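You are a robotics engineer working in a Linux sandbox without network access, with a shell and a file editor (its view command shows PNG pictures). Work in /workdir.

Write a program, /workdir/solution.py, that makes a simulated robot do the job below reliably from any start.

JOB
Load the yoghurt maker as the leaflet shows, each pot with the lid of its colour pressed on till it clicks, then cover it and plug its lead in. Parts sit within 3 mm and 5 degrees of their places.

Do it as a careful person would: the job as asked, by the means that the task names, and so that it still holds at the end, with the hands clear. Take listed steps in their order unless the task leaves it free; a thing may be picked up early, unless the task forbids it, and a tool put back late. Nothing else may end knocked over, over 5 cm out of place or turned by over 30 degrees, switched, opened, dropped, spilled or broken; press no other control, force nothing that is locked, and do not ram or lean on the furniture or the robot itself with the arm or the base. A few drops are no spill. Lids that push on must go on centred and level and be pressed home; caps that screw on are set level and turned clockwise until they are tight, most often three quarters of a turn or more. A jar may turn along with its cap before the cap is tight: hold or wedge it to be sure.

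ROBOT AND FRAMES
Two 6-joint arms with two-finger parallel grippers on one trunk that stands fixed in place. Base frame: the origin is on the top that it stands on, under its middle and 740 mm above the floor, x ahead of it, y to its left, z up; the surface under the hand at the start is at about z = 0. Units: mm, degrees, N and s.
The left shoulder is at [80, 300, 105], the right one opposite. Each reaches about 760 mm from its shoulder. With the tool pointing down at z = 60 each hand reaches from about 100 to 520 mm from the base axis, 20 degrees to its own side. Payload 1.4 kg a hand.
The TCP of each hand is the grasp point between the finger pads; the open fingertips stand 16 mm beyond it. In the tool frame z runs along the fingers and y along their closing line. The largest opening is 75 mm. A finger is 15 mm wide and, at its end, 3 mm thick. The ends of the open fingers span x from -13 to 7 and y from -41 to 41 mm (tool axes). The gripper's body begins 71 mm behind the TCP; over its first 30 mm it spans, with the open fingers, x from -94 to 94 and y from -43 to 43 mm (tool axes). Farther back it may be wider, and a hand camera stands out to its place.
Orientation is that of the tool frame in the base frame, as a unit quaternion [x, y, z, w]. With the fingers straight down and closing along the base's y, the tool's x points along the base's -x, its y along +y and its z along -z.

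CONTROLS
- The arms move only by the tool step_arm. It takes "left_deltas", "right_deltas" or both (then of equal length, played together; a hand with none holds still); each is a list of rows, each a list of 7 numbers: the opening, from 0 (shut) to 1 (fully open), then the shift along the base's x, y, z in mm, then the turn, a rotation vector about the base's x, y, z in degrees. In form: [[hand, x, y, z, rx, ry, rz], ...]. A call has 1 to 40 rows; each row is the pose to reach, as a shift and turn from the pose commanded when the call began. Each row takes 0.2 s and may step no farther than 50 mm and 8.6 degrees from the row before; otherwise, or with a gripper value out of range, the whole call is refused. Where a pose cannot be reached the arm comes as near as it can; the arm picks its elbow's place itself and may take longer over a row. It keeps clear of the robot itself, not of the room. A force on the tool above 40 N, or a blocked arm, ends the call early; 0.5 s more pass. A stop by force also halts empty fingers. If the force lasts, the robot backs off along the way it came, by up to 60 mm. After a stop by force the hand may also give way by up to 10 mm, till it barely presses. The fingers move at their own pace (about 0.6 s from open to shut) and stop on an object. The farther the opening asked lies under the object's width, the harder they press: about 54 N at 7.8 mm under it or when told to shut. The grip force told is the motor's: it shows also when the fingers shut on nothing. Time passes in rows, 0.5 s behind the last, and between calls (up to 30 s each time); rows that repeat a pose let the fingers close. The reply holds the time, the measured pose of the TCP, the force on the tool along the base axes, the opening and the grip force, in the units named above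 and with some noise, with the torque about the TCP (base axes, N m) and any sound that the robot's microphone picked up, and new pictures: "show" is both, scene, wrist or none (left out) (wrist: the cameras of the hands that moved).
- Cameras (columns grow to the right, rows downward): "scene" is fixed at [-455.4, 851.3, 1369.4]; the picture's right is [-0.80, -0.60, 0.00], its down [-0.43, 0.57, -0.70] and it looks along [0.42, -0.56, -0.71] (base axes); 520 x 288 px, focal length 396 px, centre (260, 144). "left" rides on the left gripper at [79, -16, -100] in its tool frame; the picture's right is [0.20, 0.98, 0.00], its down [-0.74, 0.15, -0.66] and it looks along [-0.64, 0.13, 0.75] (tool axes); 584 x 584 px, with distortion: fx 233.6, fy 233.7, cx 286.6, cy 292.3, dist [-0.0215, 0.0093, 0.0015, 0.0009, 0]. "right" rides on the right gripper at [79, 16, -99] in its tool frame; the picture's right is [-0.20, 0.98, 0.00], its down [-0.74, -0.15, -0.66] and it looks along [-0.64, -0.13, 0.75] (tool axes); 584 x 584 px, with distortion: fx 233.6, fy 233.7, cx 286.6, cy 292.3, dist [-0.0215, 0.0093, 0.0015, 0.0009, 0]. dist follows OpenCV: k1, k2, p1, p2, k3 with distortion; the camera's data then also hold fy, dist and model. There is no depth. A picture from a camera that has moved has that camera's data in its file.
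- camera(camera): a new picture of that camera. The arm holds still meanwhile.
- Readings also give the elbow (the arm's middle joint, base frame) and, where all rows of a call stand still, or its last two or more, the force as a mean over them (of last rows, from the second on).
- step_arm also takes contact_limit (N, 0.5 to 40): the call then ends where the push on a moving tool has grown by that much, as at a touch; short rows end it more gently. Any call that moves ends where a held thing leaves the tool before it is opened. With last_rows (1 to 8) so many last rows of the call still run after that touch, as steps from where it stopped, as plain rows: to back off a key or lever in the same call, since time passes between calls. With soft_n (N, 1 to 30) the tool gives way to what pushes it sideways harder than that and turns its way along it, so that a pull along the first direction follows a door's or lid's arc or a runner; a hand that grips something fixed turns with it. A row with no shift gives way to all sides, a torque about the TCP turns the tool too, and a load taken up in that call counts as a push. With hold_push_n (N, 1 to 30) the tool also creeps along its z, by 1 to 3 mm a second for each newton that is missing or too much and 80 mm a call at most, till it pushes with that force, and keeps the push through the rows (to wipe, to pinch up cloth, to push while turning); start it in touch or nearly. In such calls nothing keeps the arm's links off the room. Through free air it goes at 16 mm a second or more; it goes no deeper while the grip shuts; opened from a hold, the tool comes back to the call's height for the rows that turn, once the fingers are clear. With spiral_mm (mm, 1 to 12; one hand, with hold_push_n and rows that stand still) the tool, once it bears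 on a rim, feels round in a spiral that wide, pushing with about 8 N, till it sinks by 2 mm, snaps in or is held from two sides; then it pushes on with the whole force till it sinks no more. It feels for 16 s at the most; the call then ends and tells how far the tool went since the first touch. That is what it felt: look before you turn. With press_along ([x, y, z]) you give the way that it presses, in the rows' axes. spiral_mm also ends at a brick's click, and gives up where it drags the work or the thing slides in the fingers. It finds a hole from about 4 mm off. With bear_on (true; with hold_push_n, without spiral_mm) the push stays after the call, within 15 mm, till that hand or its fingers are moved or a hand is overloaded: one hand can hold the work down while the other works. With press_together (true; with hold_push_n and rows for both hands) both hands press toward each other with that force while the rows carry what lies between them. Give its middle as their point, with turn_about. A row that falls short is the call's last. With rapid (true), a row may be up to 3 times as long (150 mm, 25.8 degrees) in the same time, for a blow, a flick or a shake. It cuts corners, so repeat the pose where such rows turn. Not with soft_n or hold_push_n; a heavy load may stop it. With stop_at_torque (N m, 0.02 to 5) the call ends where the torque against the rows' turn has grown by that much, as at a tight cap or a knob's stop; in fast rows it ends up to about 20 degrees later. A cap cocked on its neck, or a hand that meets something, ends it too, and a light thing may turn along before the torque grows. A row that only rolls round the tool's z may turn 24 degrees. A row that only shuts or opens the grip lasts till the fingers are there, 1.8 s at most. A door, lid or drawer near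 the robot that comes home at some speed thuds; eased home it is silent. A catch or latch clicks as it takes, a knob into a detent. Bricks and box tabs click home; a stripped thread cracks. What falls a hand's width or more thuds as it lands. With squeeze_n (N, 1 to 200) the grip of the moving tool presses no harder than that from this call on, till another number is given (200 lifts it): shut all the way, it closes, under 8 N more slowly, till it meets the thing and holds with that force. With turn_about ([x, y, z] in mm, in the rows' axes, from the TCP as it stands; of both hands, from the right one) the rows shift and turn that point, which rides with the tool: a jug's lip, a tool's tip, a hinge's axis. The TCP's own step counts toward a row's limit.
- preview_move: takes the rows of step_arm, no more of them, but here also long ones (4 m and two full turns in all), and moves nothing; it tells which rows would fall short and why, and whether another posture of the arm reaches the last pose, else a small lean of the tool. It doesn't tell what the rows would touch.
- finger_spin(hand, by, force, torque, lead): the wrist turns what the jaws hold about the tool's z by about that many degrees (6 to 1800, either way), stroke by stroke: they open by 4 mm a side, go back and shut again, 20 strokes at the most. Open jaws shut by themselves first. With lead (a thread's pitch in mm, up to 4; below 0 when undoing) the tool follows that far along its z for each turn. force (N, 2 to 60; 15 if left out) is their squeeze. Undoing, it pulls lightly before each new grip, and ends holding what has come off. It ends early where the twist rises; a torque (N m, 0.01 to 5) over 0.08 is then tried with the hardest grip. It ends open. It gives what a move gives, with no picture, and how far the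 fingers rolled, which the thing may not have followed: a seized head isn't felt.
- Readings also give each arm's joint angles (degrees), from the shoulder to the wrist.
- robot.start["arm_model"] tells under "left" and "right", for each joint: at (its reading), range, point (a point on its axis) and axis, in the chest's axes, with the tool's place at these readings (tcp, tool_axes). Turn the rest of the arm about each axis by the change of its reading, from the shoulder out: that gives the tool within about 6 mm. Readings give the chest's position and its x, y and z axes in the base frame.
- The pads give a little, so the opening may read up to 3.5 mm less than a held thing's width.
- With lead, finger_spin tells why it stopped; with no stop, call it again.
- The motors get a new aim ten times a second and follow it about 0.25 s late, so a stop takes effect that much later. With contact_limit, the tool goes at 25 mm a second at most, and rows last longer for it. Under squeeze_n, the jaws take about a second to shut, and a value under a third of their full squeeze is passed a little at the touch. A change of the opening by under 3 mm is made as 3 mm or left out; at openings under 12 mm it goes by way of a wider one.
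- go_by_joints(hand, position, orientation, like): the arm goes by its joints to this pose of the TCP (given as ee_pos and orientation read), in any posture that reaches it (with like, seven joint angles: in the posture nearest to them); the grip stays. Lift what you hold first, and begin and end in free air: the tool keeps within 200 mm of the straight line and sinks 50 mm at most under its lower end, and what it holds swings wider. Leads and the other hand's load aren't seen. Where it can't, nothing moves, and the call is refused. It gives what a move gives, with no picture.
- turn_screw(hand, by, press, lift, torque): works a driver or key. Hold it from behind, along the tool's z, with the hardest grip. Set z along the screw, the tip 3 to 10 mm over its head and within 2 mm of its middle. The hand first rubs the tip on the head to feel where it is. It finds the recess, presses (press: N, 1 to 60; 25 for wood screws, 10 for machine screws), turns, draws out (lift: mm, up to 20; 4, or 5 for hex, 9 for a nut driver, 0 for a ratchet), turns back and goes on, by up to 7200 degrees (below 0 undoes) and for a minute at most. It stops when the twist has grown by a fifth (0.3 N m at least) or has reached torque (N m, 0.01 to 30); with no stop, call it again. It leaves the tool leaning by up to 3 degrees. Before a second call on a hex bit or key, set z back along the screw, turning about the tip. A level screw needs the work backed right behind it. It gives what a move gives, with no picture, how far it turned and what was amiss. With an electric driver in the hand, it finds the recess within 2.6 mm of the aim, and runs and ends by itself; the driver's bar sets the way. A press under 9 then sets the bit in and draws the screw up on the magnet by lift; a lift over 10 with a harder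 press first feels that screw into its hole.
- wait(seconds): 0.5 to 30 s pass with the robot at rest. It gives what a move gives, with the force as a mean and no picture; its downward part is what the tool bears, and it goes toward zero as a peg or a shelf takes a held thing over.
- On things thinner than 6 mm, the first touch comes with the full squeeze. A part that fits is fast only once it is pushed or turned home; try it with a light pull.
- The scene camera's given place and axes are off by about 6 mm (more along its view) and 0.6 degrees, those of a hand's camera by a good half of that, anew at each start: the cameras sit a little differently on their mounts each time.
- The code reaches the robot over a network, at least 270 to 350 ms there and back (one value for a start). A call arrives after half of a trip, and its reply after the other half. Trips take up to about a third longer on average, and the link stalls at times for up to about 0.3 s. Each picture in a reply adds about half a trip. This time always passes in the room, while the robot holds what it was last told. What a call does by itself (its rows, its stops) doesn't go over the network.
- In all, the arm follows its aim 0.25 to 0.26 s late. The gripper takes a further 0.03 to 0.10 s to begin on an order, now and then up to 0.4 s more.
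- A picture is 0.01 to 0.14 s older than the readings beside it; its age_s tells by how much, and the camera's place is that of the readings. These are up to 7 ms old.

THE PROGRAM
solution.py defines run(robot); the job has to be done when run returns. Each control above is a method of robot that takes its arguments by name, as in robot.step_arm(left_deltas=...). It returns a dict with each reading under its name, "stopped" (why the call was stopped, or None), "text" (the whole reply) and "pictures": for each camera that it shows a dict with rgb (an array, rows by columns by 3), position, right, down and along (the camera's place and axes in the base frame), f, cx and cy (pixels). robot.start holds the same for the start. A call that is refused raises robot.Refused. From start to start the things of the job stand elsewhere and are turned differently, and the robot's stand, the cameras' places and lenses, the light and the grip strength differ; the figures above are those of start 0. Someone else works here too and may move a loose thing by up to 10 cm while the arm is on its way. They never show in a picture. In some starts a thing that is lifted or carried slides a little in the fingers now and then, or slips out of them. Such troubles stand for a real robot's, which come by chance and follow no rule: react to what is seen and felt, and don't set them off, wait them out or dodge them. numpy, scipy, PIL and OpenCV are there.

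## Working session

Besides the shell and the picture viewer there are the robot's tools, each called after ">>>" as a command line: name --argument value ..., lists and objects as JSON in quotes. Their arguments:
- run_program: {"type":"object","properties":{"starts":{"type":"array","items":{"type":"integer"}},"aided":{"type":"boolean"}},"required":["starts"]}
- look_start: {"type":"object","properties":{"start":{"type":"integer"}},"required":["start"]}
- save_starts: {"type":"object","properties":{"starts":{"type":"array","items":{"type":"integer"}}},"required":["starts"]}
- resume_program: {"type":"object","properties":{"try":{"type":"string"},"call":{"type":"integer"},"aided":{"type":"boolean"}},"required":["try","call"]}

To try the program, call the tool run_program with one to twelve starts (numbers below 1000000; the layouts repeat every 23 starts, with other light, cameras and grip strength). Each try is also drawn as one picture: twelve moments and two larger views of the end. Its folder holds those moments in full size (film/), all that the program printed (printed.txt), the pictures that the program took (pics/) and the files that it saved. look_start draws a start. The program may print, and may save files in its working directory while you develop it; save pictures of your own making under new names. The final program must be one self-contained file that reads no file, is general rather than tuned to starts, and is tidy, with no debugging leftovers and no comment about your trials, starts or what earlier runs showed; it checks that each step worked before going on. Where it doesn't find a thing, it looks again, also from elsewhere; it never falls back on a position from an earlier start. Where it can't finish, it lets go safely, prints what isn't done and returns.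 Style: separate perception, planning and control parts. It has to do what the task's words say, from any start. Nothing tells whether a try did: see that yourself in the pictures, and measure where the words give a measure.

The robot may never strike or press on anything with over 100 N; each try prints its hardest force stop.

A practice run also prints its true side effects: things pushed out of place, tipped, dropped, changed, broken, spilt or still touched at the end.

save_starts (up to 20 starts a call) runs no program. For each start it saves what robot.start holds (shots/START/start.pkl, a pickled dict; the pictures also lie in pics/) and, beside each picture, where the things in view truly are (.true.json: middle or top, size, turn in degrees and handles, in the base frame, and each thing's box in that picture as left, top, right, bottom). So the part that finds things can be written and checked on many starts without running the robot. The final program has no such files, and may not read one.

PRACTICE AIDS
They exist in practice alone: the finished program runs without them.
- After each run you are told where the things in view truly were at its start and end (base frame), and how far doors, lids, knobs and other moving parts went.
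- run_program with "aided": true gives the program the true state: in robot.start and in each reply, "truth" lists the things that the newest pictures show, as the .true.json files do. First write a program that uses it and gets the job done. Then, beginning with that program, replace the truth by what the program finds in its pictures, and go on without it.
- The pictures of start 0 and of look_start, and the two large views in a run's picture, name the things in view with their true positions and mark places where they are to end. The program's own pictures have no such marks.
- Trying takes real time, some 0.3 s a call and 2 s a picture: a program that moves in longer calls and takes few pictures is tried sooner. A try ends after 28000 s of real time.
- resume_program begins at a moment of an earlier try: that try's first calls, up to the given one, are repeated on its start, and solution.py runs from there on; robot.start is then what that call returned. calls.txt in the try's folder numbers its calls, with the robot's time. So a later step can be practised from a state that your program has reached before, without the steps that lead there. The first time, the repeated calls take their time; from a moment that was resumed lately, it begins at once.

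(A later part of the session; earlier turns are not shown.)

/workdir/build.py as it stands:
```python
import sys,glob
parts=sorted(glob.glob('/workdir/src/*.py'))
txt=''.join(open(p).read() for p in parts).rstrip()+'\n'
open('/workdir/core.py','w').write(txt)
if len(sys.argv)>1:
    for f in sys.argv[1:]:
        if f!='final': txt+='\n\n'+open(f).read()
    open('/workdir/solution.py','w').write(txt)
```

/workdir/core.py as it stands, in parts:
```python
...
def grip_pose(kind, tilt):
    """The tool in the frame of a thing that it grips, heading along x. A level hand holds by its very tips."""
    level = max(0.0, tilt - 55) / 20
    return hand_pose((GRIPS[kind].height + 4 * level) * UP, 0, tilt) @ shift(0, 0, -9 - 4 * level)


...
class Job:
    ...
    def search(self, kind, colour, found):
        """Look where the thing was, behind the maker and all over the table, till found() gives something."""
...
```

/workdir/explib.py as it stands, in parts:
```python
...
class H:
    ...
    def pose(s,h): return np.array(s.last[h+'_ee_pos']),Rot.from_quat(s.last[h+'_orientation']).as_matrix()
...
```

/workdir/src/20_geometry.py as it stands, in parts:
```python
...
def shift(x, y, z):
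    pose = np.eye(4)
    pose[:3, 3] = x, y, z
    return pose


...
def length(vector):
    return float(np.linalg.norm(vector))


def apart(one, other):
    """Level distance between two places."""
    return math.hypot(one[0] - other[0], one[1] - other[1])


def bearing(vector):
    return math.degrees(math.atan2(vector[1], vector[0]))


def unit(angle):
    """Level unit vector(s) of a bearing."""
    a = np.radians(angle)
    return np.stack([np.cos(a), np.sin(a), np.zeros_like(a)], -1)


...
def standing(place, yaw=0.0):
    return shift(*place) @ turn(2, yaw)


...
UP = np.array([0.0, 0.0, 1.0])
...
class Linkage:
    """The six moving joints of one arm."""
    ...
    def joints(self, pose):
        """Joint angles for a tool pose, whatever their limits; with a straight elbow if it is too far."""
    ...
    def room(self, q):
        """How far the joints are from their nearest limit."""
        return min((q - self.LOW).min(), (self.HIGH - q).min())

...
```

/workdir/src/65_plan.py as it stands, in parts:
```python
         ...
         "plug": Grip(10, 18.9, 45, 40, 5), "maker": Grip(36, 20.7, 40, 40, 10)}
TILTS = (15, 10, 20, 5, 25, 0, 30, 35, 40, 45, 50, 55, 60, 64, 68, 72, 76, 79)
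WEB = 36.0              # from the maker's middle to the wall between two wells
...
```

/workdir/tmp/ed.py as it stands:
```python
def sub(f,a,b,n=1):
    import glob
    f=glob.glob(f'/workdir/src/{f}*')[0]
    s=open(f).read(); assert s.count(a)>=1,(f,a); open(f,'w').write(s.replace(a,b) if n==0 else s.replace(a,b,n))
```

```bash
cd /workdir && cat src/55_scene.py src/50_calibrate.py
```

```text
# =============================================================================
# Perception: the map of the table
# =============================================================================

def pose_in_hand(tool, thing):
    """How a standing thing sits between the fingers that have just shut on it, in the tool frame."""
    heading = bearing(np.cross(tool[:3, 1], UP))
    yaw = heading + 180 if thing.kind == "plug" else heading
    pose = inverse(tool) @ standing(thing.place, yaw)
    up = pose[:3, 2] * [1, 0, 1] / math.hypot(pose[0, 2], pose[2, 2])
    across = np.array([0.0, math.copysign(1, pose[1, 1]), 0.0])
    pose[:3, :3], pose[1, 3] = np.transpose([np.cross(across, up), across, up]), 0.0
    return pose


def measure_load(view, load):
    """Update a held thing's pose in the tool frame: it can slide along the fingers and pivot between them."""
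    pivot = shift(*apply(inverse(load.pose), (0, 0, 11)))
    last = view.tool @ load.pose @ pivot

    def shape(eye):
        return held_edges(load, apply(pivot, eye)) - np.r_[pivot[:3, 3], np.zeros(6)]

    def fit_from(x, z, pitch, doubt, reaches):
        return fit_edges(view, shape, last @ shift(x, 0, z) @ turn(1, pitch), [doubt, 0.3, doubt, 0, doubt, 0], reaches)

    def merit(fit):
        change = difference(last, fit.pose)
        return fit.score * (1 - 0.02 * length(change[:3]) - 0.003 * length(change[3:]))

    fit = fit_from(0, 0, 0, 1.5, (4, 3, 2, 2))
    if fit.share < 0.9:
        starts = product((-8, -4, 0, 4, 8), (-12, -8, -4, 0, 4), (-14, -7, 0, 7, 14))
        slid = max((fit_from(*start, 2.5, (7, 4, 3, 2, 2)) for start in starts), key=merit)
        fit = slid if merit(slid) > 1.05 * merit(fit) + 2 else fit
    if fit.share > 0.55:
        load.pose = inverse(view.tool) @ fit.pose @ inverse(pivot)


class Scene:
    """What the pictures so far tell: the maker, what is in it, the loose things and the bare table."""

    def __init__(self):
        self.maker = None
        self.fitted = []    # things in or on the maker, posed in its frame
        self.loose = []
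        self.hints = []     # places where something went missing
        self.bare = np.zeros(GRID.shape[:2], bool)

    def on_maker(self, part):
        return replace(part, pose=self.maker.pose @ part.pose)

    def things(self):
        """Everything known, posed in the base frame."""
        return self.loose + [self.maker] + [self.on_maker(part) for part in self.fitted] if self.maker else self.loose

    def solids(self, without=()):
        return [solid for thing in self.things() if thing not in without for solid in thing.solids]

    def of_kind(self, kind, colour):
        """The loose things of this sort that are worth going to."""
        things = [thing for thing in self.loose if (thing.kind, thing.colour) == (kind, colour)]
        most = max((thing.support for thing in things), default=0)
        return [thing for thing in things if thing.support > min(0.5 * most, 0.7)]

    def take_in(self, view, held=None):
        """Bring the map up to date with a picture."""
        view.blockers = [thing.blocker for thing in self.things() + [held] if thing and thing not in self.loose]
        self.loose = [thing for thing in self.loose if not self._is_gone(view, thing)]
        for one in find_things(view, 0.7):
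            self._add(one)
        view.blockers = []
        table, seen = overhead(view, "table", 0)
        near = np.linalg.norm(GRID - view.eye, axis=2) < 2.3 * view.eye[2]
        self.bare |= ndimage.binary_erosion((table > 0.7) & (seen > 0.9) & near, iterations=2)

    @staticmethod
    def _is_gone(view, thing):
        size = 6 if thing.kind in ("cover", "plug") else 16
        if length(view.eye - thing.place) > 25 * size or thing.error > size:
            return False
        return view.share("table", apply(thing.pose, rings((size, 1.5 * size), MIDDLE[thing.kind]))) > 0.9

    def _add(self, one):
        if apart(one.place, self.maker.place) < RADIUS["maker"] + 15:
            return
        pose, support = standing(one.place, one.yaw), one.share / one.error ** 0.5
        for thing in sorted(self.loose, key=lambda thing: length(thing.place - one.place)):
            gate = min(70, 15 + 2 * (thing.error + one.error))
            if (thing.kind, thing.colour) == (one.kind, one.colour) and apart(thing.place, one.place) < gate:
                thing.support += support
                if one.error < max(thing.error, 3.5):
                    thing.pose, thing.error = pose, one.error
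                return
        if one.error < 5:
            self.loose = [thing for thing in self.loose if "plug" in (thing.kind, one.kind)
                          or apart(thing.place, one.place) > RADIUS[thing.kind] + RADIUS[one.kind] - 20]
        self.loose.append(Thing(one.kind, one.colour, pose, one.error, support))

    def confirm(self, view, thing, doubt):
        """Measure a loose thing in a close picture. False if it is not where it was."""
        view.blockers = [other.blocker for other in self.things() if other is not thing and other.error < 8]
        fit = fit_standing(view, thing, doubt, 5.0, 0.8) or fit_standing(view, thing, doubt + 9, 10.0, 0.8)
        view.blockers = []
        if fit:
            thing.pose, thing.error, thing.support = fit[0].pose, 1.5, thing.support + 1
        return bool(fit)

    def forget(self, thing):
        self.loose = [other for other in self.loose if other is not thing]
        self.hints.append(thing.place)

    def lifted(self, thing):
        self.loose.remove(thing)
        self.bare |= np.linalg.norm(GRID - thing.place, axis=2) < RADIUS[thing.kind] + 15

    def track_maker(self, view, held=None, doubt=5.0):
        """Measure the maker, with what stands in it, in a close picture. False if it does not show."""
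        parts, sure = [Thing("maker", "white", np.eye(4))] + self.fitted, 0.52
        if held and held.kind == "cover":       # only the lids show well through it
            parts, sure = [part for part in self.fitted if part.kind == "lid"], 0.35

        def fit_from(x, y, doubt):
            return fit_maker(view, shift(x, y, 0) @ self.maker.pose, doubt, partial(stack_edges, parts))

        view.blockers = [held.blocker] if held else []
        fit = best_fit([fit_from(0, 0, doubt / 2), fit_from(0, 0, doubt)])
        if fit.share < sure:    # it may have been moved
            steps = range(-105, 106, 15)
            far = best_fit(fit_from(x, y, 10) for x, y in product(steps, steps) if math.hypot(x, y) < 112)
            fit = far if far.score > 1.1 * fit.score and far.share > 0.8 * sure else fit
        view.blockers = []
        if fit.share < 0.6 * sure or fit.count < 35:
            return False
        self.maker.pose = standing(apply(fit.pose, DECK * UP) - DECK * UP, bearing(fit.pose[:, 0]))
        return True

    def track_socket(self, view, held):
        """Measure the socket's boss from above."""
        view.blockers = [(held.pose, 18.0, HEIGHT["plug"])]
        fits = [fit_edges(view, boss_edges, self.maker.pose, [doubt, doubt, 0.3, 0, 0, 0.3], reaches)
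                for doubt, reaches in ((2, (5, 3, 2, 2)), (6, (20, 14, 10, 6, 4, 3, 2)))]
        view.blockers = []
        fit = max(fits, key=lambda fit: fit.count)
        if fit.share > 0.55 and fit.count > 15:
            self.maker.pose = fit.pose
        return fit.share > 0.55 and fit.count > 15

    def admit(self, view, part):
        """Count a part, posed in the maker's frame, as fitted if the picture shows it there."""
        thing = self.on_maker(part)
        fit = fit_edges(view, thing.edges, thing.pose, [3, 3, 2, 0, 0, 0], (8, 5, 3, 2))
        if fit.share > 0.3:
            self.fitted.append(part)
        return fit.share > 0.3

    def has_room(self, thing, place, margin=8.0):
        return all(apart(solid, place) > solid[2] + RADIUS[thing.kind] + margin for solid in self.solids([thing]))

    def free_spots(self, thing):
        """Places on the bare table with room for the thing and for fingers round it."""
        bare = self.bare if thing.kind != "cover" else ndimage.binary_closing(self.bare, iterations=5)
        room = ndimage.distance_transform_edt(bare, CELL)
        for x, y, radius, _ in self.solids([thing]):
            room = np.minimum(room, np.hypot(GRID[..., 0] - x, GRID[..., 1] - y) - radius - 25)
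        return GRID[::3, ::3][room[::3, ::3] > RADIUS[thing.kind] - 4]


# =============================================================================
# Perception: where the arms truly are
# =============================================================================

class Calibration:
    """An arm's camera mount, the offsets of its six joints and the shift and tilt of its foot."""
    EXPECTED = np.array([0.7, 0.8, 0.8, 2.5, 2.0, 2.5, 7.0, 4.0, 3.0, 0.4, 0.8])

    def __init__(self, linkage):
        self.linkage, self.mount = linkage, None
        self.adopt(np.zeros(len(self.EXPECTED)))

    def adopt(self, offsets):
        self.offsets = offsets.copy()
        base = shift(*self.linkage.base)
        self.foot = base @ twist(np.r_[offsets[6:], 0]) @ inverse(base)
        self.unfoot = inverse(self.foot)

    def tool(self, joints):
        """The true tool pose at these joint readings."""
        return self.foot @ self.linkage.forward(joints + self.offsets[:6])

    def joints(self, tool):
        """The joint readings at which the tool truly has this pose."""
        return self.linkage.joints(self.unfoot @ tool) - self.offsets[:6]

    def room(self, tool):
        """How far the joints stay from their limits in this pose; below zero if it is out of reach."""
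        true = self.linkage.joints(self.unfoot @ tool)
        return min(self.linkage.room(true - self.offsets[:6]), true[2] - self.linkage.LOW[2])


def calibrate(shots, groups):
    """Set the joint offsets so that all sightings of each thing agree.

    shots maps each view to its arm's calibration and the joints as they were read.
    """
    arms = list(dict.fromkeys(arm for arm, _ in shots.values()))
    views = list(shots)
    every = [(index, one) for index, members in enumerate(groups) for one in members]
    if not every:
        return
    thing = np.array([index for index, _ in every])
    shot = np.array([views.index(one.view) for _, one in every])
    local = np.array([one.local for _, one in every])
    height = np.array([MIDDLE[one.kind] for _, one in every])
    distance = np.linalg.norm(local, axis=1)[:, None]
    doubt = np.array([[{"maker": 0.01, "lid": 0.02}.get(one.kind, 0.05)] for _, one in every])
    across, along = 1 + 0.006 * distance, 1 + doubt * distance * (1 + distance / 400)
    split = len(Calibration.EXPECTED) * len(arms)

    def set_offsets(x):
        for arm, offsets in zip(arms, x[:split].reshape(len(arms), -1)):
            arm.adopt(offsets)
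        for view, (arm, joints) in shots.items():
            view.tool = arm.tool(joints)

    def misses(x):
        set_offsets(x)
        cameras = np.array([view.camera for view in views])[shot]
        ray = np.einsum("nij,nj->ni", cameras[:, :3, :3], local / distance)
        miss = cameras[:, :3, 3] + ray * distance - np.c_[x[split:].reshape(-1, 2)[thing], height]
        deep = ray * (miss * ray).sum(1)[:, None]
        scaled = (miss - deep) / across + deep / along
        softened = scaled / (1 + (scaled ** 2).sum(1)[:, None] / 9) ** 0.35
        return np.r_[softened.ravel(), x[:split] / np.tile(Calibration.EXPECTED, len(arms))]

    start = np.concatenate([arm.offsets for arm in arms] + [members[0].place[:2] for members in groups])
    set_offsets(least_squares(misses, start, max_nfev=25, x_scale="jac").x)


def calibrate_by_survey(shots):
    """Calibrate the arms on the things that a round of pictures shows. Returns the maker's pose, or None."""
    views = list(shots)

    def repeated(sightings, gate):
        return [members for members in group(sightings, gate) if len(members) > 1]

    coloured = [one for view in views for one in find_things(view, 3) if one.colour in ("yellow", "purple")]
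    calibrate(shots, repeated(coloured, lambda one: 20 + 6 * one.error))
    calibrate(shots, repeated(coloured, lambda one: 20 + 3 * one.error))
    maker = find_maker(views)
    if maker is None:
        return None
    wells = [members for members in maker_sightings(views, maker) if members]
    for view in views:
        view.blockers = [(maker, RADIUS["maker"], HEIGHT["maker"])]
    sightings = [one for view in views for one in find_things(view, 1)]
    for view in views:
        view.blockers = []
    calibrate(shots, wells + repeated(sightings, lambda one: 15 + 2 * one.error))
    return find_maker(views)
```

```bash
cd /workdir && cat > tmp/q1.py <<'E'
from dev1 import *
L=Linkage('left')
for r in (740,750,755,760,765,770,775,780):
    print(r,[ (t,round(L.joints(standing(L.base+(r,0,0),0)@grip_pose('cover',t))[2],1)) for t in (68,72,76,79,82)])
E
./py tmp/q1.py; grep -n "cover" runs/035_start21/trace.txt | head; grep -n "survey" runs/035_start{13,14,21}/trace.txt runs/0*_start9/trace.txt| cut -c1-700; cat tmp/lay.py
```

```text
740 [(68, np.float64(22.4)), (72, np.float64(40.4)), (76, np.float64(49.6)), (79, np.float64(54.6)), (82, np.float64(58.6))]
750 [(68, np.float64(13.8)), (72, np.float64(28.1)), (76, np.float64(41.6)), (79, np.float64(47.7)), (82, np.float64(52.4))]
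755 [(68, np.float64(13.8)), (72, np.float64(13.8)), (76, np.float64(36.5)), (79, np.float64(43.7)), (82, np.float64(48.9))]
760 [(68, np.float64(13.8)), (72, np.float64(13.8)), (76, np.float64(30.1)), (79, np.float64(39.1)), (82, np.float64(45.1))]
765 [(68, np.float64(13.8)), (72, np.float64(13.8)), (76, np.float64(17.6)), (79, np.float64(33.5)), (82, np.float64(40.7))]
770 [(68, np.float64(13.8)), (72, np.float64(13.8)), (76, np.float64(13.8)), (79, np.float64(25.5)), (82, np.float64(35.4))]
775 [(68, np.float64(13.8)), (72, np.float64(13.8)), (76, np.float64(13.8)), (79, np.float64(13.8)), (82, np.float64(28.4))]
780 [(68, np.float64(13.8)), (72, np.float64(13.8)), (76, np.float64(13.8)), (79, np.float64(13.8)), (82, np.float64(13.8))]
runs/035_start13/trace.txt:3:24 59s survey [402.5 174.4   0. ] [array([ 0.5, -0.5, -0.5, -3.9,  0.8,  1.8, -7.6,  1.4, -0.3,  0.3, -0.1]), array([-0.3,  0.2, -0.1, -1. , -1.1,  3.4,  7.6, -1.4,  0.5, -0.1, -0.4])] yli1.1@482,490 yli0.5@727,527 pli2.0@293,394 pli1.0@535,403 pli0.8@666,618 wli0.8@665,421 gco0.5@806,317 ppo1.3@534,56 ppo1.5@222,77 wpo1.6@120,-16 ppo1.2@173,-85 ypo1.8@299,-27 ypo1.7@361,-113 yli2.5@267,-161 ypo1.1@107,123
runs/035_start14/trace.txt:3:24 62s survey [398.8 176.9   0. ] [array([-0.3,  0. , -0.2,  0.3,  1.5,  5.4,  6.7,  0.3, -0.1,  0.2, -0.3]), array([ 0.4,  0.2, -0.2, -5.4, -1.4,  1.9, -6.7, -0.3, -0.4, -0.1, -0.3])] ppo2.8@279,323 yli2.0@385,403 yli1.1@496,527 pli1.1@355,587 pli0.6@680,596 gco1.2@756,330 dpl0.4@469,361 ypo1.9@278,57 ypo1.9@437,-31 pli0.6@586,649 ppo1.1@157,151 wpo0.8@155,33 ypo1.6@245,-114 ppo2.2@359,-124 yli1.3@111,-148 wli0.3@630,474 gco0.4@217,-432
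runs/035_start21/trace.txt:3:24 60s survey [458.3 175.6   0. ] [array([ 0.7, -0.3, -0.2, -0.9,  2.4, -1.1, -7.6, -0.1, -0.4, -0. , -0.2]), array([-0.1,  0.5,  0.2,  2.7,  0.4,  1.9,  7.6,  0.1, -0.5, -0.2, -0.7])] yli1.5@503,454 yli0.3@757,511 pli1.7@366,409 pli1.5@424,556 pli0.8@695,405 wli0.7@591,425 gco0.8@805,287 ypo2.2@234,237 ypo2.0@282,95 ppo2.1@355,-10 ppo1.3@428,-76 ypo1.2@165,-6 ppo2.3@267,-84 yli1.4@137,-137 wpo1.1@49,88
runs/026_start9/trace.txt:26:24 63s survey [386.8 102.8   0. ] [array([-0.1,  0.2,  0.1,  2.2, -0.2,  3.7,  4.3,  1.9, -1.4,  0.4, -0.8]), array([ 0.3, -0.1, -0.1, -0.7,  0.1, -0.3, -4.3, -1.9, -0.6, -0.1, -0.5])] yli1.1@429,488 pli1.0@490,590 pli1.8@573,367 pli1.2@658,406 wli2.2@317,356 wli0.2@591,905 dpl0.4@457,286 ypo2.0@216,209 gco1.0@764,231 wpo1.2@104,109 ypo0.8@134,2 ypo1.2@45,-90 ppo1.6@193,-101 ppo2.3@287,-64 yli2.1@326,-175 yli0.3@674,578 ppo0.6@507,-20
runs/028_start9/trace.txt:3:24 64s survey [387.7 101.8   0. ] [array([-0.1,  0.3,  0.1,  2.1, -0.3,  3.5,  4.6,  2.3, -1.2,  0.4, -0.8]), array([ 0.3,  0. , -0.1, -0.7,  0.2, -0.2, -4.6, -2.3, -0.4, -0.1, -0.5])] yli1.1@431,489 pli1.0@492,588 pli1.8@574,366 pli1.2@660,405 dpl0.4@458,285 ypo2.0@217,210 wli1.8@318,356 gco1.2@764,229 wpo1.2@105,109 ypo0.8@135,2 ypo1.2@45,-90 ppo1.6@193,-102 ppo2.2@288,-64 yli2.1@327,-176 yli0.3@677,575 ppo0.6@507,-20
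from dev1 import *
def layout(s):
    T={}
    for k in (s,s+23):
        for f in glob.glob(f'shots/{k}/pics/*.true.json'):
            d=json.load(open(f))
            for t in (d if isinstance(d,list) else d.get('things',d)): T[(t['name'],tuple(np.round(np.array(t['centre'][:2])/30)))]=t
        if len(T)>=18: break
    return list(T.values())
if __name__=='__main__':
  for s in range(23):
    T=layout(s); g=lambda n:[t for t in T if n in t['name']]
    m=g('maker')[0]; c=apply(standing(m['centre'],m['yaw']+180),[-9.5,-4.2,0]); 
    print(s,'maker',np.round(c[:2]),'sock',wrap(m['yaw']+180),'cover',g('cover')[0]['centre'][:2],'plug',[(t['centre'][:2],t['yaw']) for t in g('plug')][:1],'lead',[t.get('corners',[0,0])[:2] for t in g('black lead')][:1])
```

```bash
cd /workdir && ls runs; grep -h "confirm green cover" runs/02[5-9]*/trace.txt runs/03*/trace.txt | cut -c1-150 | head -40; ./py tmp/lay.py | cut -c1-150
```

```text
002_start1
004_start1
005_start1
006_start1
007_start0
007_start12
007_start21
007_start6
008_start1
009_start1
010_start1
011_start1
012_start1
013_start1
014_start1
015_start1
016_start1
017_start1
018_start1
019_start21
020_start21
021_start21
022_start1
023_start0
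023_start12
023_start4
023_start7
024_start4
025_start4
026_start0
026_start12
026_start21
026_start4
026_start7
026_start8
026_start9
027_start8
027_start9
028_start12
028_start21
028_start25
028_start26
028_start28
028_start29
028_start33
028_start36
028_start38
028_start7
028_start8
028_start9
029_start7
030_start7
031_start7
032_start7
033_start7
034_start7
035_start11
035_start13
035_start14
035_start16
035_start17
035_start18
035_start19
035_start21
035_start38
036_start38
037_start38
0 maker [ 275. -299.] sock 172.0 cover [532.0, 22.0] plug [] lead []
1 maker [ 356. -302.] sock 90.0 cover [544.0, 38.0] plug [] lead []
2 maker [ 356. -302.] sock 90.0 cover [544.0, 50.0] plug [] lead []
3 maker [ 356. -302.] sock 90.0 cover [514.0, 60.0] plug [] lead []
4 maker [ 356. -302.] sock 90.0 cover [556.0, 63.0] plug [] lead []
5 maker [ 356. -302.] sock 90.0 cover [533.0, 70.0] plug [([277.0, -120.0], 90.0)] lead []
6 maker [ 260. -344.] sock -176.0 cover [513.0, 72.0] plug [] lead []
7 maker [392. 170.] sock 45.0 cover [752.0, 298.0] plug [([464.0, 356.0], 45.0)] lead []
8 maker [ 402. -300.] sock 4.0 cover [511.0, 25.0] plug [] lead [[[302.0, -120.0, 8.0], [827.0, 60.0, 95.0]]]
9 maker [392. 100.] sock 45.0 cover [769.0, 231.0] plug [] lead []
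10 maker [ 356. -302.] sock 90.0 cover [521.0, 30.0] plug [([277.0, -120.0], 90.0)] lead []
11 maker [ 356. -302.] sock 90.0 cover [543.0, 47.0] plug [] lead []
12 maker [371. 262.] sock -91.0 cover [491.0, 586.0] plug [] lead []
13 maker [392. 170.] sock 45.0 cover [784.0, 320.0] plug [] lead []
14 maker [392. 170.] sock 45.0 cover [756.0, 323.0] plug [] lead []
15 maker [ 356. -302.] sock 90.0 cover [521.0, 58.0] plug [] lead []
16 maker [ 356. -302.] sock 90.0 cover [529.0, 72.0] plug [([277.0, -120.0], 90.0)] lead []
17 maker [ 356. -302.] sock 90.0 cover [537.0, 31.0] plug [] lead []
18 maker [ 356. -252.] sock 90.0 cover [517.0, 82.0] plug [] lead []
19 maker [ 356. -302.] sock 90.0 cover [513.0, 34.0] plug [] lead []
20 maker [ 356. -252.] sock 90.0 cover [501.0, 59.0] plug [] lead []
21 maker [463. 170.] sock 45.0 cover [813.0, 287.0] plug [] lead []
22 maker [392. 100.] sock 45.0 cover [773.0, 248.0] plug [([464.0, 285.0], 45.0)] lead []
```

```bash
cd /workdir && grep -H "confirm .*cover" runs/02[5-9]*/trace.txt runs/03*/trace.txt | cut -c6-150 | head -50; grep -H "confirm .*lid" runs/028_start{7,9,21}/trace.txt runs/035_start{13,14,21}/trace.txt | awk -F'[][]' '{split($2,a," "); if (a[1]>480) print}' | cut -c6-160 | head -50
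```

```text
026_start0/trace.txt:628 1122s  confirm cover True [528.4  22.3   5.8] 0.95/42 (array([532.,  22.,   0.]), 0)
026_start0/trace.txt:631 1126s  confirm cover True [528.   23.1   7.4] 1.00/42 (array([532.,  22.,   0.]), 0)
026_start12/trace.txt:623 1124s  confirm cover True [480.7 586.3   6.7] 0.88/38 (array([491., 586.,   0.]), 0)
026_start12/trace.txt:626 1128s  confirm cover False [480.7 586.3   6.7] 0.93/40 (array([491., 586.,   0.]), 0)
026_start12/trace.txt:630 1134s  confirm cover True [480.7 587.    7.2] 0.88/37 (array([491., 586.,   0.]), 0)
026_start12/trace.txt:633 1138s  confirm cover False [480.7 587.    7.2] 0.88/37 (array([491., 586.,   0.]), 0)
026_start12/trace.txt:637 1144s  confirm cover True [481.8 588.    7.2] 0.86/36 (array([491., 586.,   0.]), 0)
026_start12/trace.txt:640 1148s  confirm cover True [482.9 588.    9.1] 0.88/38 (array([491., 586.,   0.]), 0)
026_start12/trace.txt:674 1232s  confirm cover True [481.  585.8   7.8] 0.91/39 (array([491., 587.,   0.]), 0)
026_start12/trace.txt:677 1236s  confirm cover True [482.  587.4   7.9] 0.93/40 (array([491., 587.,   0.]), 0)
026_start4/trace.txt:541 1073s  confirm cover True [548.   66.1   5.4] 1.00/44 (array([556.,  63.,   0.]), 0)
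026_start4/trace.txt:544 1078s  confirm cover True [547.1  66.9   6.8] 1.00/44 (array([556.,  63.,   0.]), 0)
026_start9/trace.txt:592 1055s  confirm cover True [766.2 228.9   8.2] 0.93/41 (array([769., 231.,   0.]), 0)
026_start9/trace.txt:595 1059s  confirm cover True [765.7 229.5   7. ] 0.98/43 (array([769., 231.,   0.]), 0)
026_start9/trace.txt:628 1112s  confirm cover True [358.  389.2   4.8] 0.74/32 (array([365., 391.,   0.]), 0)
026_start9/trace.txt:631 1117s  confirm cover True [358.1 389.3   4.6] 0.80/35 (array([365., 391.,   0.]), 0)
026_start9/trace.txt:663 1192s  confirm cover True [361.3 389.    4.3] 0.77/34 (array([369., 390.,   0.]), 0)
026_start9/trace.txt:666 1196s  confirm cover True [361.6 387.6   4.7] 0.82/36 (array([369., 390.,   0.]), 0)
026_start9/trace.txt:699 1278s  confirm cover True [362.8 388.4   4.3] 0.77/34 (array([370., 389.,   0.]), 0)
026_start9/trace.txt:702 1282s  confirm cover True [362.7 388.5   4.8] 0.80/35 (array([370., 389.,   0.]), 0)
028_start12/trace.txt:762 1602s  confirm cover True [482.1 587.5   7.8] 0.90/38 (array([491., 586.,   0.]), 0)
028_start12/trace.txt:765 1607s  confirm cover True [483.1 588.5   9.9] 0.88/37 (array([491., 586.,   0.]), 0)
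028_start25/trace.txt:587 1357s  confirm cover True [537.9  47.4   5.2] 0.98/41 (array([544.,  50.,   0.]), 0)
028_start25/trace.txt:590 1365s  confirm cover True [538.7  49.7   7.1] 1.00/42 (array([544.,  50.,   0.]), 0)
028_start26/trace.txt:595 1264s  confirm cover True [512.6  69.6   7.9] 0.98/44 (array([514.,  60.,   0.]), 0)
028_start26/trace.txt:598 1272s  confirm cover True [511.5  67.3   6. ] 1.00/44 (array([514.,  60.,   0.]), 0)
028_start29/trace.txt:590 1319s  confirm cover True [513.8  71.1   8.6] 1.00/44 (array([513.,  72.,   0.]), 0)
028_start29/trace.txt:593 1325s  confirm cover True [511.6  73.1   8.7] 1.00/44 (array([513.,  72.,   0.]), 0)
028_start33/trace.txt:608 1302s  confirm cover True [534.8  35.2   2.4] 0.98/43 (array([521.,  30.,   0.]), 0)
028_start33/trace.txt:611 1309s  confirm cover True [534.1  38.5   7.2] 0.98/43 (array([521.,  30.,   0.]), 0)
028_start33/trace.txt:637 1359s  confirm cover True [537.1  40.4  10.1] 1.00/44 (array([519.,  32.,   0.]), 0)
028_start33/trace.txt:641 1366s  confirm cover True [531.7  36.5   5.7] 0.98/42 (array([519.,  32.,   0.]), 0)
028_start33/trace.txt:691 1457s  confirm cover True [535.9  39.2   8. ] 0.98/43 (array([522.,  32.,   0.]), 0)
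028_start33/trace.txt:694 1465s  confirm cover True [536.1  40.3   9. ] 1.00/44 (array([522.,  32.,   0.]), 0)
028_start7/trace.txt:553 1274s  confirm cover True [748.4 292.4   8.5] 0.93/39 (array([752., 298.,   0.]), 0)
028_start7/trace.txt:556 1281s  confirm cover True [745.7 292.4   9. ] 1.00/42 (array([752., 298.,   0.]), 0)
028_start7/trace.txt:588 1342s  confirm cover True [339.6 445.7   2.9] 0.72/31 (array([348., 450.,   0.]), 0)
028_start7/trace.txt:591 1348s  confirm cover True [339.4 445.6   2.7] 0.84/37 (array([348., 450.,   0.]), 0)
028_start8/trace.txt:709 1636s  confirm cover True [508.9  20.9   4.9] 0.91/40 (array([511.,  25.,   0.]), 0)
028_start8/trace.txt:712 1641s  confirm cover True [508.4  22.9   5.1] 0.91/40 (array([511.,  25.,   0.]), 0)
028_start9/trace.txt:604 1121s  confirm cover True [767.  228.6   6.5] 1.00/44 (array([769., 231.,   0.]), 0)
028_start9/trace.txt:607 1126s  confirm cover True [766.4 231.    6.5] 0.95/42 (array([769., 231.,   0.]), 0)
028_start9/trace.txt:640 1180s  confirm cover True [353.6 386.9   4.2] 0.74/32 (array([360., 389.,   0.]), 0)
028_start9/trace.txt:643 1184s  confirm cover True [353.7 387.    4.1] 0.77/34 (array([360., 389.,   0.]), 0)
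035_start11/trace.txt:586 1030s  confirm cover True [543.3  41.6   5.3] 1.00/42 (array([543.,  47.,   0.]), 0)
035_start11/trace.txt:589 1035s  confirm cover True [542.1  42.7   7.5] 1.00/42 (array([543.,  47.,   0.]), 0)
035_start16/trace.txt:532 971s  confirm cover True [526.   72.2   5.6] 1.00/44 (array([529.,  72.,   0.]), 0)
035_start16/trace.txt:536 976s  confirm cover True [525.   73.    6.8] 0.98/43 (array([529.,  72.,   0.]), 0)
035_start17/trace.txt:650 1131s  confirm cover True [532.2  32.6   7.6] 1.00/42 (array([537.,  31.,   0.]), 0)
035_start17/trace.txt:653 1135s  confirm cover True [533.4  33.6   8.3] 0.98/41 (array([537.,  31.,   0.]), 0)
028_start7/trace.txt:290 652s  confirm white lid True [536.8 695.    7.3] 1.00/47 (array([540., 694.,   0.]), 0)
028_start7/trace.txt:293 660s  confirm white lid True [534.  692.3   7.6] 1.00/47 (array([540., 694.,   0.]), 0)
028_start7/trace.txt:330 736s  confirm purple lid True [595.7 388.    5.2] 1.00/46 (array([593., 391.,   0.]), 0)
028_start7/trace.txt:333 743s  confirm purple lid True [589.2 386.8   2.4] 0.63/29 (array([593., 391.,   0.]), 0)
028_start7/trace.txt:372 820s  confirm purple lid True [589.8  99.8   2.9] 0.98/46 (array([592., 104.,   0.]), 0)
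028_start7/trace.txt:375 828s  confirm purple lid True [589.5  98.3   4.9] 1.00/47 (array([592., 104.,   0.]), 0)
028_start7/trace.txt:405 888s  confirm purple lid True [649.  503.3   4. ] 1.00/46 (array([651., 505.,   0.]), 0)
028_start7/trace.txt:408 895s  confirm purple lid True [646.3 501.5   6.5] 0.98/46 (array([651., 505.,   0.]), 0)
028_start9/trace.txt:332 613s  confirm purple lid True [495.5 591.9   5.2] 0.98/45 (array([494., 588.,   0.]), 0)
028_start9/trace.txt:335 618s  confirm purple lid True [491.2 588.9   5.2] 1.00/48 (array([494., 588.,   0.]), 0)
028_start9/trace.txt:367 671s  confirm purple lid True [579.1 366.8   1.2] 1.00/46 (array([579., 367.,   0.]), 0)
028_start9/trace.txt:370 677s  confirm purple lid True [577.  366.5   3.1] 1.00/46 (array([579., 367.,   0.]), 0)
028_start9/trace.txt:403 734s  confirm purple lid True [666.4 406.5   4.8] 1.00/48 (array([664., 406.,   0.]), 0)
028_start9/trace.txt:407 741s  confirm purple lid True [665.5 406.8   5.4] 1.00/48 (array([664., 406.,   0.]), 0)
028_start9/trace.txt:518 951s  confirm yellow lid True [678.9 579.6   6.1] 0.96/44 (array([678., 576.,   0.]), 0)
028_start9/trace.txt:521 956s  confirm yellow lid True [675.9 577.1   6.7] 1.00/38 (array([678., 576.,   0.]), 0)
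028_start9/trace.txt:534 986s  confirm yellow lid True [679.3 579.1   5.5] 0.91/42 (array([679., 577.,   0.]), 0)
028_start9/trace.txt:537 992s  confirm yellow lid True [676.6 578.2   6.8] 1.00/36 (array([679., 577.,   0.]), 0)
028_start9/trace.txt:551 1022s  confirm yellow lid True [680.4 579.8   5.5] 0.91/42 (array([681., 577.,   0.]), 0)
028_start9/trace.txt:554 1028s  confirm yellow lid True [677.8 579.4   6.9] 1.00/36 (array([681., 577.,   0.]), 0)
028_start9/trace.txt:566 1052s  confirm yellow lid True [657.  560.    7.1] 1.00/47 (array([655., 558.,   0.]), 0)
028_start9/trace.txt:569 1057s  confirm yellow lid True [653.5 558.    8.1] 0.77/37 (array([655., 558.,   0.]), 0)
035_start13/trace.txt:325 565s  confirm white lid True [654.  421.3 -16.2] 0.91/42 (array([647., 422.,   0.]), 0)
035_start13/trace.txt:328 571s  confirm white lid False [654.  421.3 -16.2] 0.12/6 (array([647., 422.,   0.]), 0)
035_start13/trace.txt:333 579s  confirm white lid False [654.  421.3 -16.2] 0.09/4 (array([647., 422.,   0.]), 0)
035_start13/trace.txt:343 603s  confirm white lid True [677.7 423.9  15.1] 0.98/46 (array([647., 422.,   0.]), 0)
035_start13/trace.txt:348 610s  confirm white lid False [677.7 423.9  15.1] 0.48/22 (array([647., 422.,   0.]), 0)
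035_start13/trace.txt:352 618s  confirm white lid False [677.7 423.9  15.1] 0.49/23 (array([647., 422.,   0.]), 0)
035_start13/trace.txt:363 644s  confirm white lid True [669.5 424.7  11.1] 1.00/46 (array([647., 422.,   0.]), 0)
035_start13/trace.txt:366 649s  confirm white lid True [673.4 425.   11. ] 0.94/44 (array([647., 422.,   0.]), 0)
035_start13/trace.txt:442 772s  confirm purple lid True [538.1 404.2   2.2] 0.96/44 (array([520., 403.,   0.]), 0)
035_start13/trace.txt:446 779s  confirm purple lid True [535.6 404.3   2.4] 1.00/46 (array([520., 403.,   0.]), 0)
035_start13/trace.txt:481 839s  confirm purple lid True [667.  617.2   7.1] 0.96/44 (array([646., 613.,   0.]), 0)
035_start13/trace.txt:485 845s  confirm purple lid True [667.8 616.6   5.3] 1.00/37 (array([650., 615.,   0.]), 0)
035_start13/trace.txt:499 875s  confirm purple lid True [672.9 619.7   6.6] 0.93/43 (array([652., 615.,   0.]), 0)
035_start13/trace.txt:502 880s  confirm purple lid True [670.2 617.7   5.3] 0.95/35 (array([652., 615.,   0.]), 0)
035_start13/trace.txt:516 905s  confirm purple lid True [614.2 584.7   7.4] 1.00/47 (array([595., 583.,   0.]), 180)
035_start13/trace.txt:519 909s  confirm purple lid True [614.6 585.8   7.8] 0.98/47 (array([595., 583.,   0.]), 180)
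035_start13/trace.txt:632 1077s  confirm purple lid True [615.4 587.4   8.9] 1.00/47 (array([596., 583.,   3.]), 172)
035_start13/trace.txt:635 1081s  confirm purple lid True [616.5 588.8   8.9] 1.00/48 (array([596., 583.,   3.]), 172)
035_start13/trace.txt:753 1250s  confirm purple lid True [619.1 590.    9.2] 1.00/47 (array([599., 587.,   0.]), 180)
035_start13/trace.txt:756 1254s  confirm purple lid True [620.7 591.9   9.5] 1.00/48 (array([599., 587.,   0.]), 180)
035_start13/trace.txt:769 1272s  confirm purple lid True [615.6 589.7   7.1] 1.00/47 (array([599., 587.,   0.]), 180)
035_start13/trace.txt:772 1277s  confirm purple lid True [615.7 589.7   7.5] 1.00/48 (array([599., 587.,   0.]), 180)
035_start13/trace.txt:890 1450s  confirm purple lid True [613.8 591.5   7.2] 1.00/47 (array([596., 588.,   0.]), 180)
035_start13/trace.txt:893 1455s  confirm purple lid True [614.4 592.    7.5] 1.00/48 (array([596., 588.,   0.]), 180)
035_start14/trace.txt:298 552s  confirm white lid True [634.6 472.5   3.5] 1.00/48 (array([628., 468.,   0.]), 0)
035_start14/trace.txt:301 558s  confirm white lid True [634.5 472.1   6.6] 0.98/47 (array([628., 468.,   0.]), 0)
035_start14/trace.txt:364 670s  confirm purple lid True [587.6 647.5   4.9] 1.00/47 (array([582., 642.,   0.]), 0)
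035_start14/trace.txt:367 675s  confirm purple lid True [586.9 646.6   8.8] 0.89/42 (array([582., 642.,   0.]), 0)grep: runs/028_start21/trace.txt: No such file or directory
```

```bash
cd /workdir && cat > tmp/q2.py <<'E'
from dev1 import *
import re
for run in sys.argv[1:]:
    out=[]
    for l in open(f'runs/{run}/trace.txt'):
        m=re.search(r'^(\d+) .*confirm (.*) True \[(.*?)\].*array\(\[(.*?)\]\), (\d+)',l)
        if m and 'plug' not in m[2]:
            p=np.array(m[3].split(),float); t=np.array(m[4].split(','),float)
            if t[1]>-50 or 1:
                b=np.array([60,300 if ('13' in run or '14' in run or '21' in run or run.endswith(('t7','t9'))) else -300,0]); r=apart(t,b); u=unit(bearing(t-b))
                out.append((round(r),round((p-t)@u),round((p-t)@np.cross(UP,u)),round(p[2]-t[2])))
    print(run,sorted(set(out))[::2])
E
./py tmp/q2.py 035_start13 035_start14 035_start21 028_start33 035_start17; grep -h survey runs/028_start33/trace.txt runs/035_start17/trace.txt | cut -c1-200; ./py - <<'E'
import pickle,numpy as np
np.set_printoptions(precision=1,suppress=True,linewidth=200)
for s in (0,13,14,21,33):
    try:
        d=pickle.load(open(f'shots/{s}/start.pkl','rb'))
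    except Exception as e: print(s,e); continue
    print(s,d['chest position'] if 'chest position' in d else [k for k in d], [ (j['point']) for j in d['arm_model']['left']['joints']] if 'joints' in d['arm_model']['left'] else d['arm_model']['left'])
E
```

```text
035_start13 [(181, 3, 15, -2), (238, 14, -3, -2), (269, 7, 11, -1), (322, 2, 12, 1), (398, 8, 11, 0), (400, 4, 14, 0), (471, 18, -3, 2), (504, 10, 11, 3), (523, 23, 7, 8), (600, 23, -2, 11), (600, 30, -4, 15), (605, 19, -7, 8), (606, 21, -4, 6), (608, 18, -5, 8), (611, 16, -5, 8), (611, 21, -6, 10), (669, 16, -7, 5), (671, 21, -6, 7)]
035_start14 [(173, 5, 9, -1), (215, 7, 1, -1), (281, 3, 8, 2), (321, 6, 6, 0), (406, 5, -2, 1), (451, 5, 12, 1), (498, 7, 9, 3), (516, 6, 11, 2), (592, 7, 2, 7), (616, 7, 4, 9), (617, 7, 4, 8), (624, 7, 1, 9), (666, 9, 2, 4), (671, 8, 2, 5), (673, 8, 2, 5), (673, 8, 3, 7), (673, 9, 2, 7), (673, 9, 3, 5), (674, 8, 2, 7), (674, 9, 2, 7), (675, 8, 2, 5), (675, 9, 2, 4), (675, 9, 3, 4), (676, 8, 2, 7), (676, 8, 3, 4), (676, 9, 2, 5), (677, 8, 1, 7), (677, 8, 2, 5), (677, 8, 2, 8), (677, 8, 5, 5), (677, 9, 2, 4), (678, 8, 2, 5), (678, 8, 5, 4), (678, 9, 2, 4), (678, 9, 3, 4), (679, -58, 8, 9), (679, 9, 2, 8), (680, 10, 2, 4)]
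035_start21 [(188, -3, 3, -1), (217, -4, -3, 1), (306, -4, 1, 0), (328, -1, 3, -2), (330, -4, -1, 1), (431, -4, 0, 3), (441, -4, 0, 3), (446, 0, 5, 1), (447, -3, -2, 2), (469, 0, 3, 3), (530, -3, -1, 3), (547, -1, 2, 6), (603, 1, 4, 8), (605, -1, 4, 7), (647, 1, 3, 7), (658, 0, 0, 7), (659, 1, 0, 7), (661, 1, 1, 7), (662, 1, 1, 7), (665, 1, 1, 7), (667, 1, 0, 8), (667, 2, 1, 6), (668, 1, 1, 7), (668, 2, 1, 6), (668, 3, 1, 7), (669, 2, 1, 8), (670, 2, 1, 6), (671, 1, 0, 9), (671, 2, 1, 6), (671, 2, 1, 9), (672, 1, 1, 8), (672, 1, 2, 9), (672, 2, 1, 8), (672, 3, 1, 8), (673, 2, 2, 8), (674, 1, 1, 8), (674, 2, 1, 8), (675, 1, 0, 9), (676, 1, 1, 8), (680, 1, 1, 9), (694, 1, 1, 8), (727, 1, 1, 8)]
028_start33 [(109, 12, 0, -1), (162, 8, -12, -2), (208, 7, 12, 1), (261, 6, -10, 0), (314, 10, -9, 0), (391, 12, 9, 0), (436, 4, -9, 3), (450, 7, 15, 2), (484, 10, -7, 2), (491, 18, 2, 3), (533, 15, 11, 4), (541, 14, 12, 4), (543, 16, 11, 6), (566, 13, -4, 6), (567, 14, -4, 2), (569, 15, -2, 8), (637, 8, -5, 8)]
035_start17 [(121, -7, -7, 3), (123, -6, -7, 2), (206, -6, 4, -2), (214, -3, 4, -2), (253, 5, -7, 4), (281, 2, -9, 2), (367, -2, 5, 3), (373, -5, 2, 1), (392, 1, -9, 3), (407, -2, -7, 2), (465, -5, -3, 2), (465, -2, 7, 2), (470, -1, -6, 6), (471, -5, 5, 3), (556, 2, -5, 9), (577, -2, 9, 7), (581, -3, 6, 10), (581, -1, 4, 8)]
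24 61s survey [ 365.5 -298.5    0. ] [array([-0.1,  0.1, -0.2, -1. ,  0.3,  1.2,  5.5,  1.9,  0.7,  0.2, -0.5]), array([ 0.5,  0. , -0.3, -4. , -0. ,  0.6, -5.5, -1.9,  1. ,  0. , -0.4])] ypo1.6@559,-
24 60s survey [ 347.4 -305.5    0. ] [array([ 0.3,  0. , -0.2,  0.3,  0.8,  0.6, -2.3,  0.4,  0.9,  0.1, -0.3]), array([ 0.1,  0.3, -0.1,  2.1,  0.5, -3. ,  2.3, -0.4,  0.2,  0.1, -0.5])] yli2.7@258,2
0 [-0.2, 0.0, 105.1] {'at': [0.27, 24.88, 0.0, 72.02, 82.81, 89.64, 0.63], 'range': [[-148.0, 173.0], [-88.0, 118.0], [0.0, 0.0], [2.0, 175.0], [-88.0, 88.0], [2.0, 178.0], [-118.0, 118.0]], 'point': [[60.0, 300.0, -40.9], [80.0, 299.9, 0.0], [80.0, 299.9, 0.0], [191.1, 299.3, 239.5], [441.5, 298.2, 269.7], [481.4, 298.0, 195.9], [442.1, 298.0, 160.4]], 'axis': [[0.0, 0.0, -1.0], [0.0048, 1.0, 0.0], [0.0, 0.0, 0.0], [0.0048, 1.0, 0.0], [0.0048, 1.0, 0.0], [1.0, -0.0048, 0.0051], [-0.0051, 0.0063, 1.0]], 'slides': [False, False, False, False, False, False, False], 'tcp': [398.7, 296.9, 29.1], 'tool_axes': [[-1.0, -0.0063, -0.0051], [-0.0062, 1.0, -0.0063], [0.0051, -0.0063, -1.0]]}
13 [-0.1, -0.1, 105.0] {'at': [0.27, 24.77, 0.0, 73.04, 82.24, 89.58, 0.7], 'range': [[-148.0, 173.0], [-88.0, 118.0], [0.0, 0.0], [2.0, 175.0], [-88.0, 88.0], [2.0, 178.0], [-118.0, 118.0]], 'point': [[60.0, 300.0, -40.9], [80.0, 299.9, 0.0], [80.0, 299.9, 0.0], [190.6, 299.4, 239.7], [441.5, 298.2, 265.9], [480.9, 298.0, 191.8], [441.4, 297.9, 156.6]], 'axis': [[0.0, 0.0, -1.0], [0.0047, 1.0, 0.0], [0.0, 0.0, 0.0], [0.0047, 1.0, 0.0], [0.0047, 1.0, 0.0], [1.0, -0.0047, -0.001], [0.001, 0.0073, 1.0]], 'slides': [False, False, False, False, False, False, False], 'tcp': [397.2, 296.7, 25.6], 'tool_axes': [[-1.0, -0.0076, 0.0011], [-0.0076, 0.9999, -0.0073], [-0.001, -0.0073, -1.0]]}
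14 [-0.3, 0.1, 105.0] {'at': [-59.02, 1.31, 0.0, 102.65, 76.62, 90.41, -58.5], 'range': [[-148.0, 173.0], [-88.0, 118.0], [0.0, 0.0], [2.0, 175.0], [-88.0, 88.0], [2.0, 178.0], [-118.0, 118.0]], 'point': [[60.0, 300.0, -40.9], [70.3, 317.1, 0.0], [70.3, 317.1, 0.0], [73.4, 322.3, 264.0], [203.3, 538.6, 263.1], [223.2, 571.8, 188.7], [202.4, 537.8, 153.8]], 'axis': [[0.0, 0.0, -1.0], [-0.8574, 0.5147, 0.0], [0.0, 0.0, 0.0], [-0.8574, 0.5147, 0.0], [-0.8574, 0.5147, 0.0], [0.5147, 0.8573, -0.0102], [0.0114, 0.0051, 0.9999]], 'slides': [False, False, False, False, False, False, False], 'tcp': [157.0, 536.7, 23.3], 'tool_axes': [[-0.9999, -0.0091, 0.0115], [-0.0091, 0.9999, -0.005], [-0.0114, -0.0051, -0.9999]]}
21 [0.0, 0.1, 105.0] {'at': [0.22, 24.78, 0.0, 72.98, 81.8, 89.52, 0.84], 'range': [[-148.0, 173.0], [-88.0, 118.0], [0.0, 0.0], [2.0, 175.0], [-88.0, 88.0], [2.0, 178.0], [-118.0, 118.0]], 'point': [[60.0, 300.0, -40.9], [80.0, 299.9, 0.0], [80.0, 299.9, 0.0], [190.6, 299.5, 239.7], [441.5, 298.5, 266.1], [481.6, 298.4, 192.4], [442.3, 298.2, 156.8]], 'axis': [[0.0, 0.0, -1.0], [0.0039, 1.0, 0.0], [0.0, 0.0, 0.0], [0.0039, 1.0, 0.0], [0.0039, 1.0, 0.0], [1.0, -0.0039, 0.0078], [-0.0078, 0.0084, 0.9999]], 'slides': [False, False, False, False, False, False, False], 'tcp': [399.4, 296.7, 25.5], 'tool_axes': [[-0.9999, -0.0108, -0.0077], [-0.0107, 0.9999, -0.0084], [0.0078, -0.0084, -0.9999]]}
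33 [-0.0, 0.1, 104.8] {'at': [0.27, 25.04, 0.0, 71.35, 83.17, 89.5, 0.74], 'range': [[-148.0, 173.0], [-88.0, 118.0], [0.0, 0.0], [2.0, 175.0], [-88.0, 88.0], [2.0, 178.0], [-118.0, 118.0]], 'point': [[60.0, 300.0, -40.9], [80.0, 299.9, 0.0], [80.0, 299.9, 0.0], [191.7, 299.4, 239.2], [441.9, 298.2, 271.6], [482.0, 298.0, 197.9], [442.7, 297.9, 162.3]], 'axis': [[0.0, 0.0, -1.0], [0.0047, 1.0, 0.0], [0.0, 0.0, 0.0], [0.0047, 1.0, 0.0], [0.0047, 1.0, 0.0], [1.0, -0.0047, 0.0077], [-0.0076, 0.0087, 0.9999]], 'slides': [False, False, False, False, False, False, False], 'tcp': [399.7, 296.4, 31.0], 'tool_axes': [[-0.9999, -0.0082, -0.0076], [-0.0081, 0.9999, -0.0088], [0.0076, -0.0087, -0.9999]]}
```

```bash
cd /workdir && cat > tmp/e4.py <<'E'
from ed import sub
sub('20','''    LOW = np.array([-148.0, -88, 25, -88, 2, -118])     # the readings of a straighter elbow are not to be trusted
    HIGH = np.array([173.0, 118, 175, 88, 178, 118])
''','''    LOW = np.array([-148.0, -88, 12, -88, 2, -118])
    HIGH = np.array([173.0, 118, 175, 88, 178, 118])
    STRETCHED = 29.0    # with a straighter elbow the arm follows poorly
''')
sub('50','''        true = self.linkage.joints(self.unfoot @ tool)
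        return min(self.linkage.room(true - self.offsets[:6]), true[2] - self.linkage.LOW[2])
''','''        joints = self.joints(tool)
        return min(self.linkage.room(joints), joints[2] + self.offsets[2] - self.linkage.LOW[2] - 2)

    def strain(self, tool):
        """By how much the elbow is straighter than it should be in this pose."""
        return max(0.0, self.linkage.STRETCHED - self.joints(tool)[2])
''')
sub('60','''    offsets, pull = [], 0.0
    for height in np.linspace(0, rise, 1 + math.ceil(rise / 12)):
        while arm.calibration.room(shift(*(height * UP + pull * inward)) @ pose) < margin:
''','''    offsets, pull, strain = [], 0.0, arm.calibration.strain(pose)

    def is_in_reach(offset):
        there = shift(*offset) @ pose
        return arm.calibration.room(there) >= margin and arm.calibration.strain(there) <= strain

    for height in np.linspace(0, rise, 1 + math.ceil(rise / 12)):
        while not is_in_reach(height * UP + pull * inward):
''')
sub('60','''                shaft.cost = (cost + 3 * tightness + length(shaft.offsets[-1, :2]) / 40
''','''                shaft.cost = (cost + 3 * tightness + length(shaft.offsets[-1, :2]) / 40 + 2 * arm.calibration.strain(pose)
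''')
E
PYTHONPATH=tmp python3 tmp/e4.py && python3 build.py && (OFF=12,0,0 ./py tmp/p0.py 21 13 9 3 & OFF=0,0,0 ./py tmp/p0.py 21 14 22 4; wait)
```

```text
21 turn25 s0.5 35 15 15 25 15 15 20 | 30 15 15 45(10) 15 15 DD40 | NONE:covergreen[array([825., 287.])] | plug l t5/-52 c13.3 11s
21 turn25 s0.1 35 15 15 25 15 15 20 | 30 15 15 45(9) 15 15 DD35 | l76>25 | plug l t5/-52 c13.0 13s
13 turn15 s0.0 15 15 15 20 15 15 20 | 35 15 15 D35 15 15 D40(7) | l72>20 | plug l t5/-53 c7.4 10s
14 turn0 15 15 15 20 15 15 20 | 30 15 40 D40 15 15 15 | l60>20 | plug l t5/-53 c8.1 11s
9 turn10 s0.0 15 15 15 25 15 15 20 | 15 25 20 40 15 30 D40 | l68>20 | plug l t5/-43 c6.9 9s
22 turn0 10 15 15 15 30 30 | D45(9) 15 15 40 15 15 20 | l64>20 | plug l t5/-43 c7.6 10s
3 turn0 15 15 20 25 15 15 10 | 15 15 15 35 15 45 D35 | 35 | plug r t3/-38 c3.6 16s
4 turn0 5 15 30 25 15 15 15 | 15 15 15 35 15 15 15 | 40 | plug r t3/-40 c3.6 15s
```

```bash
cd /workdir && sed -i 's/68, 72, 76, 79)/68, 72, 76, 77.5)/' src/65_plan.py && grep -n "STEP" runs/035_start14/trace.txt && ./mk 035_start14 12 13
```

```text
1:0 0s STEP 0 f () cpu0
4:24 62s STEP 1 face_socket () cpu28
7:26 95s STEP 2 load_pot ('white', 0) cpu28
26:62 155s STEP 3 load_pot ('purple', 2) cpu29
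43:101 218s STEP 4 load_pot ('purple', 4) cpu32
62:138 279s STEP 5 load_pot ('purple', 6) cpu34
89:184 364s STEP 6 load_pot ('yellow', 1) cpu39
108:223 428s STEP 7 load_pot ('yellow', 3) cpu42
125:260 488s STEP 8 load_pot ('yellow', 5) cpu44
143:296 546s STEP 9 lid_pot ('white', 0) cpu46
166:329 605s STEP 10 lid_pot ('purple', 2) cpu49
187:362 662s STEP 11 lid_pot ('purple', 4) cpu52
213:397 728s STEP 12 lid_pot ('purple', 6) cpu56
397 728s STEP 12 lid_pot ('purple', 6) cpu56
```

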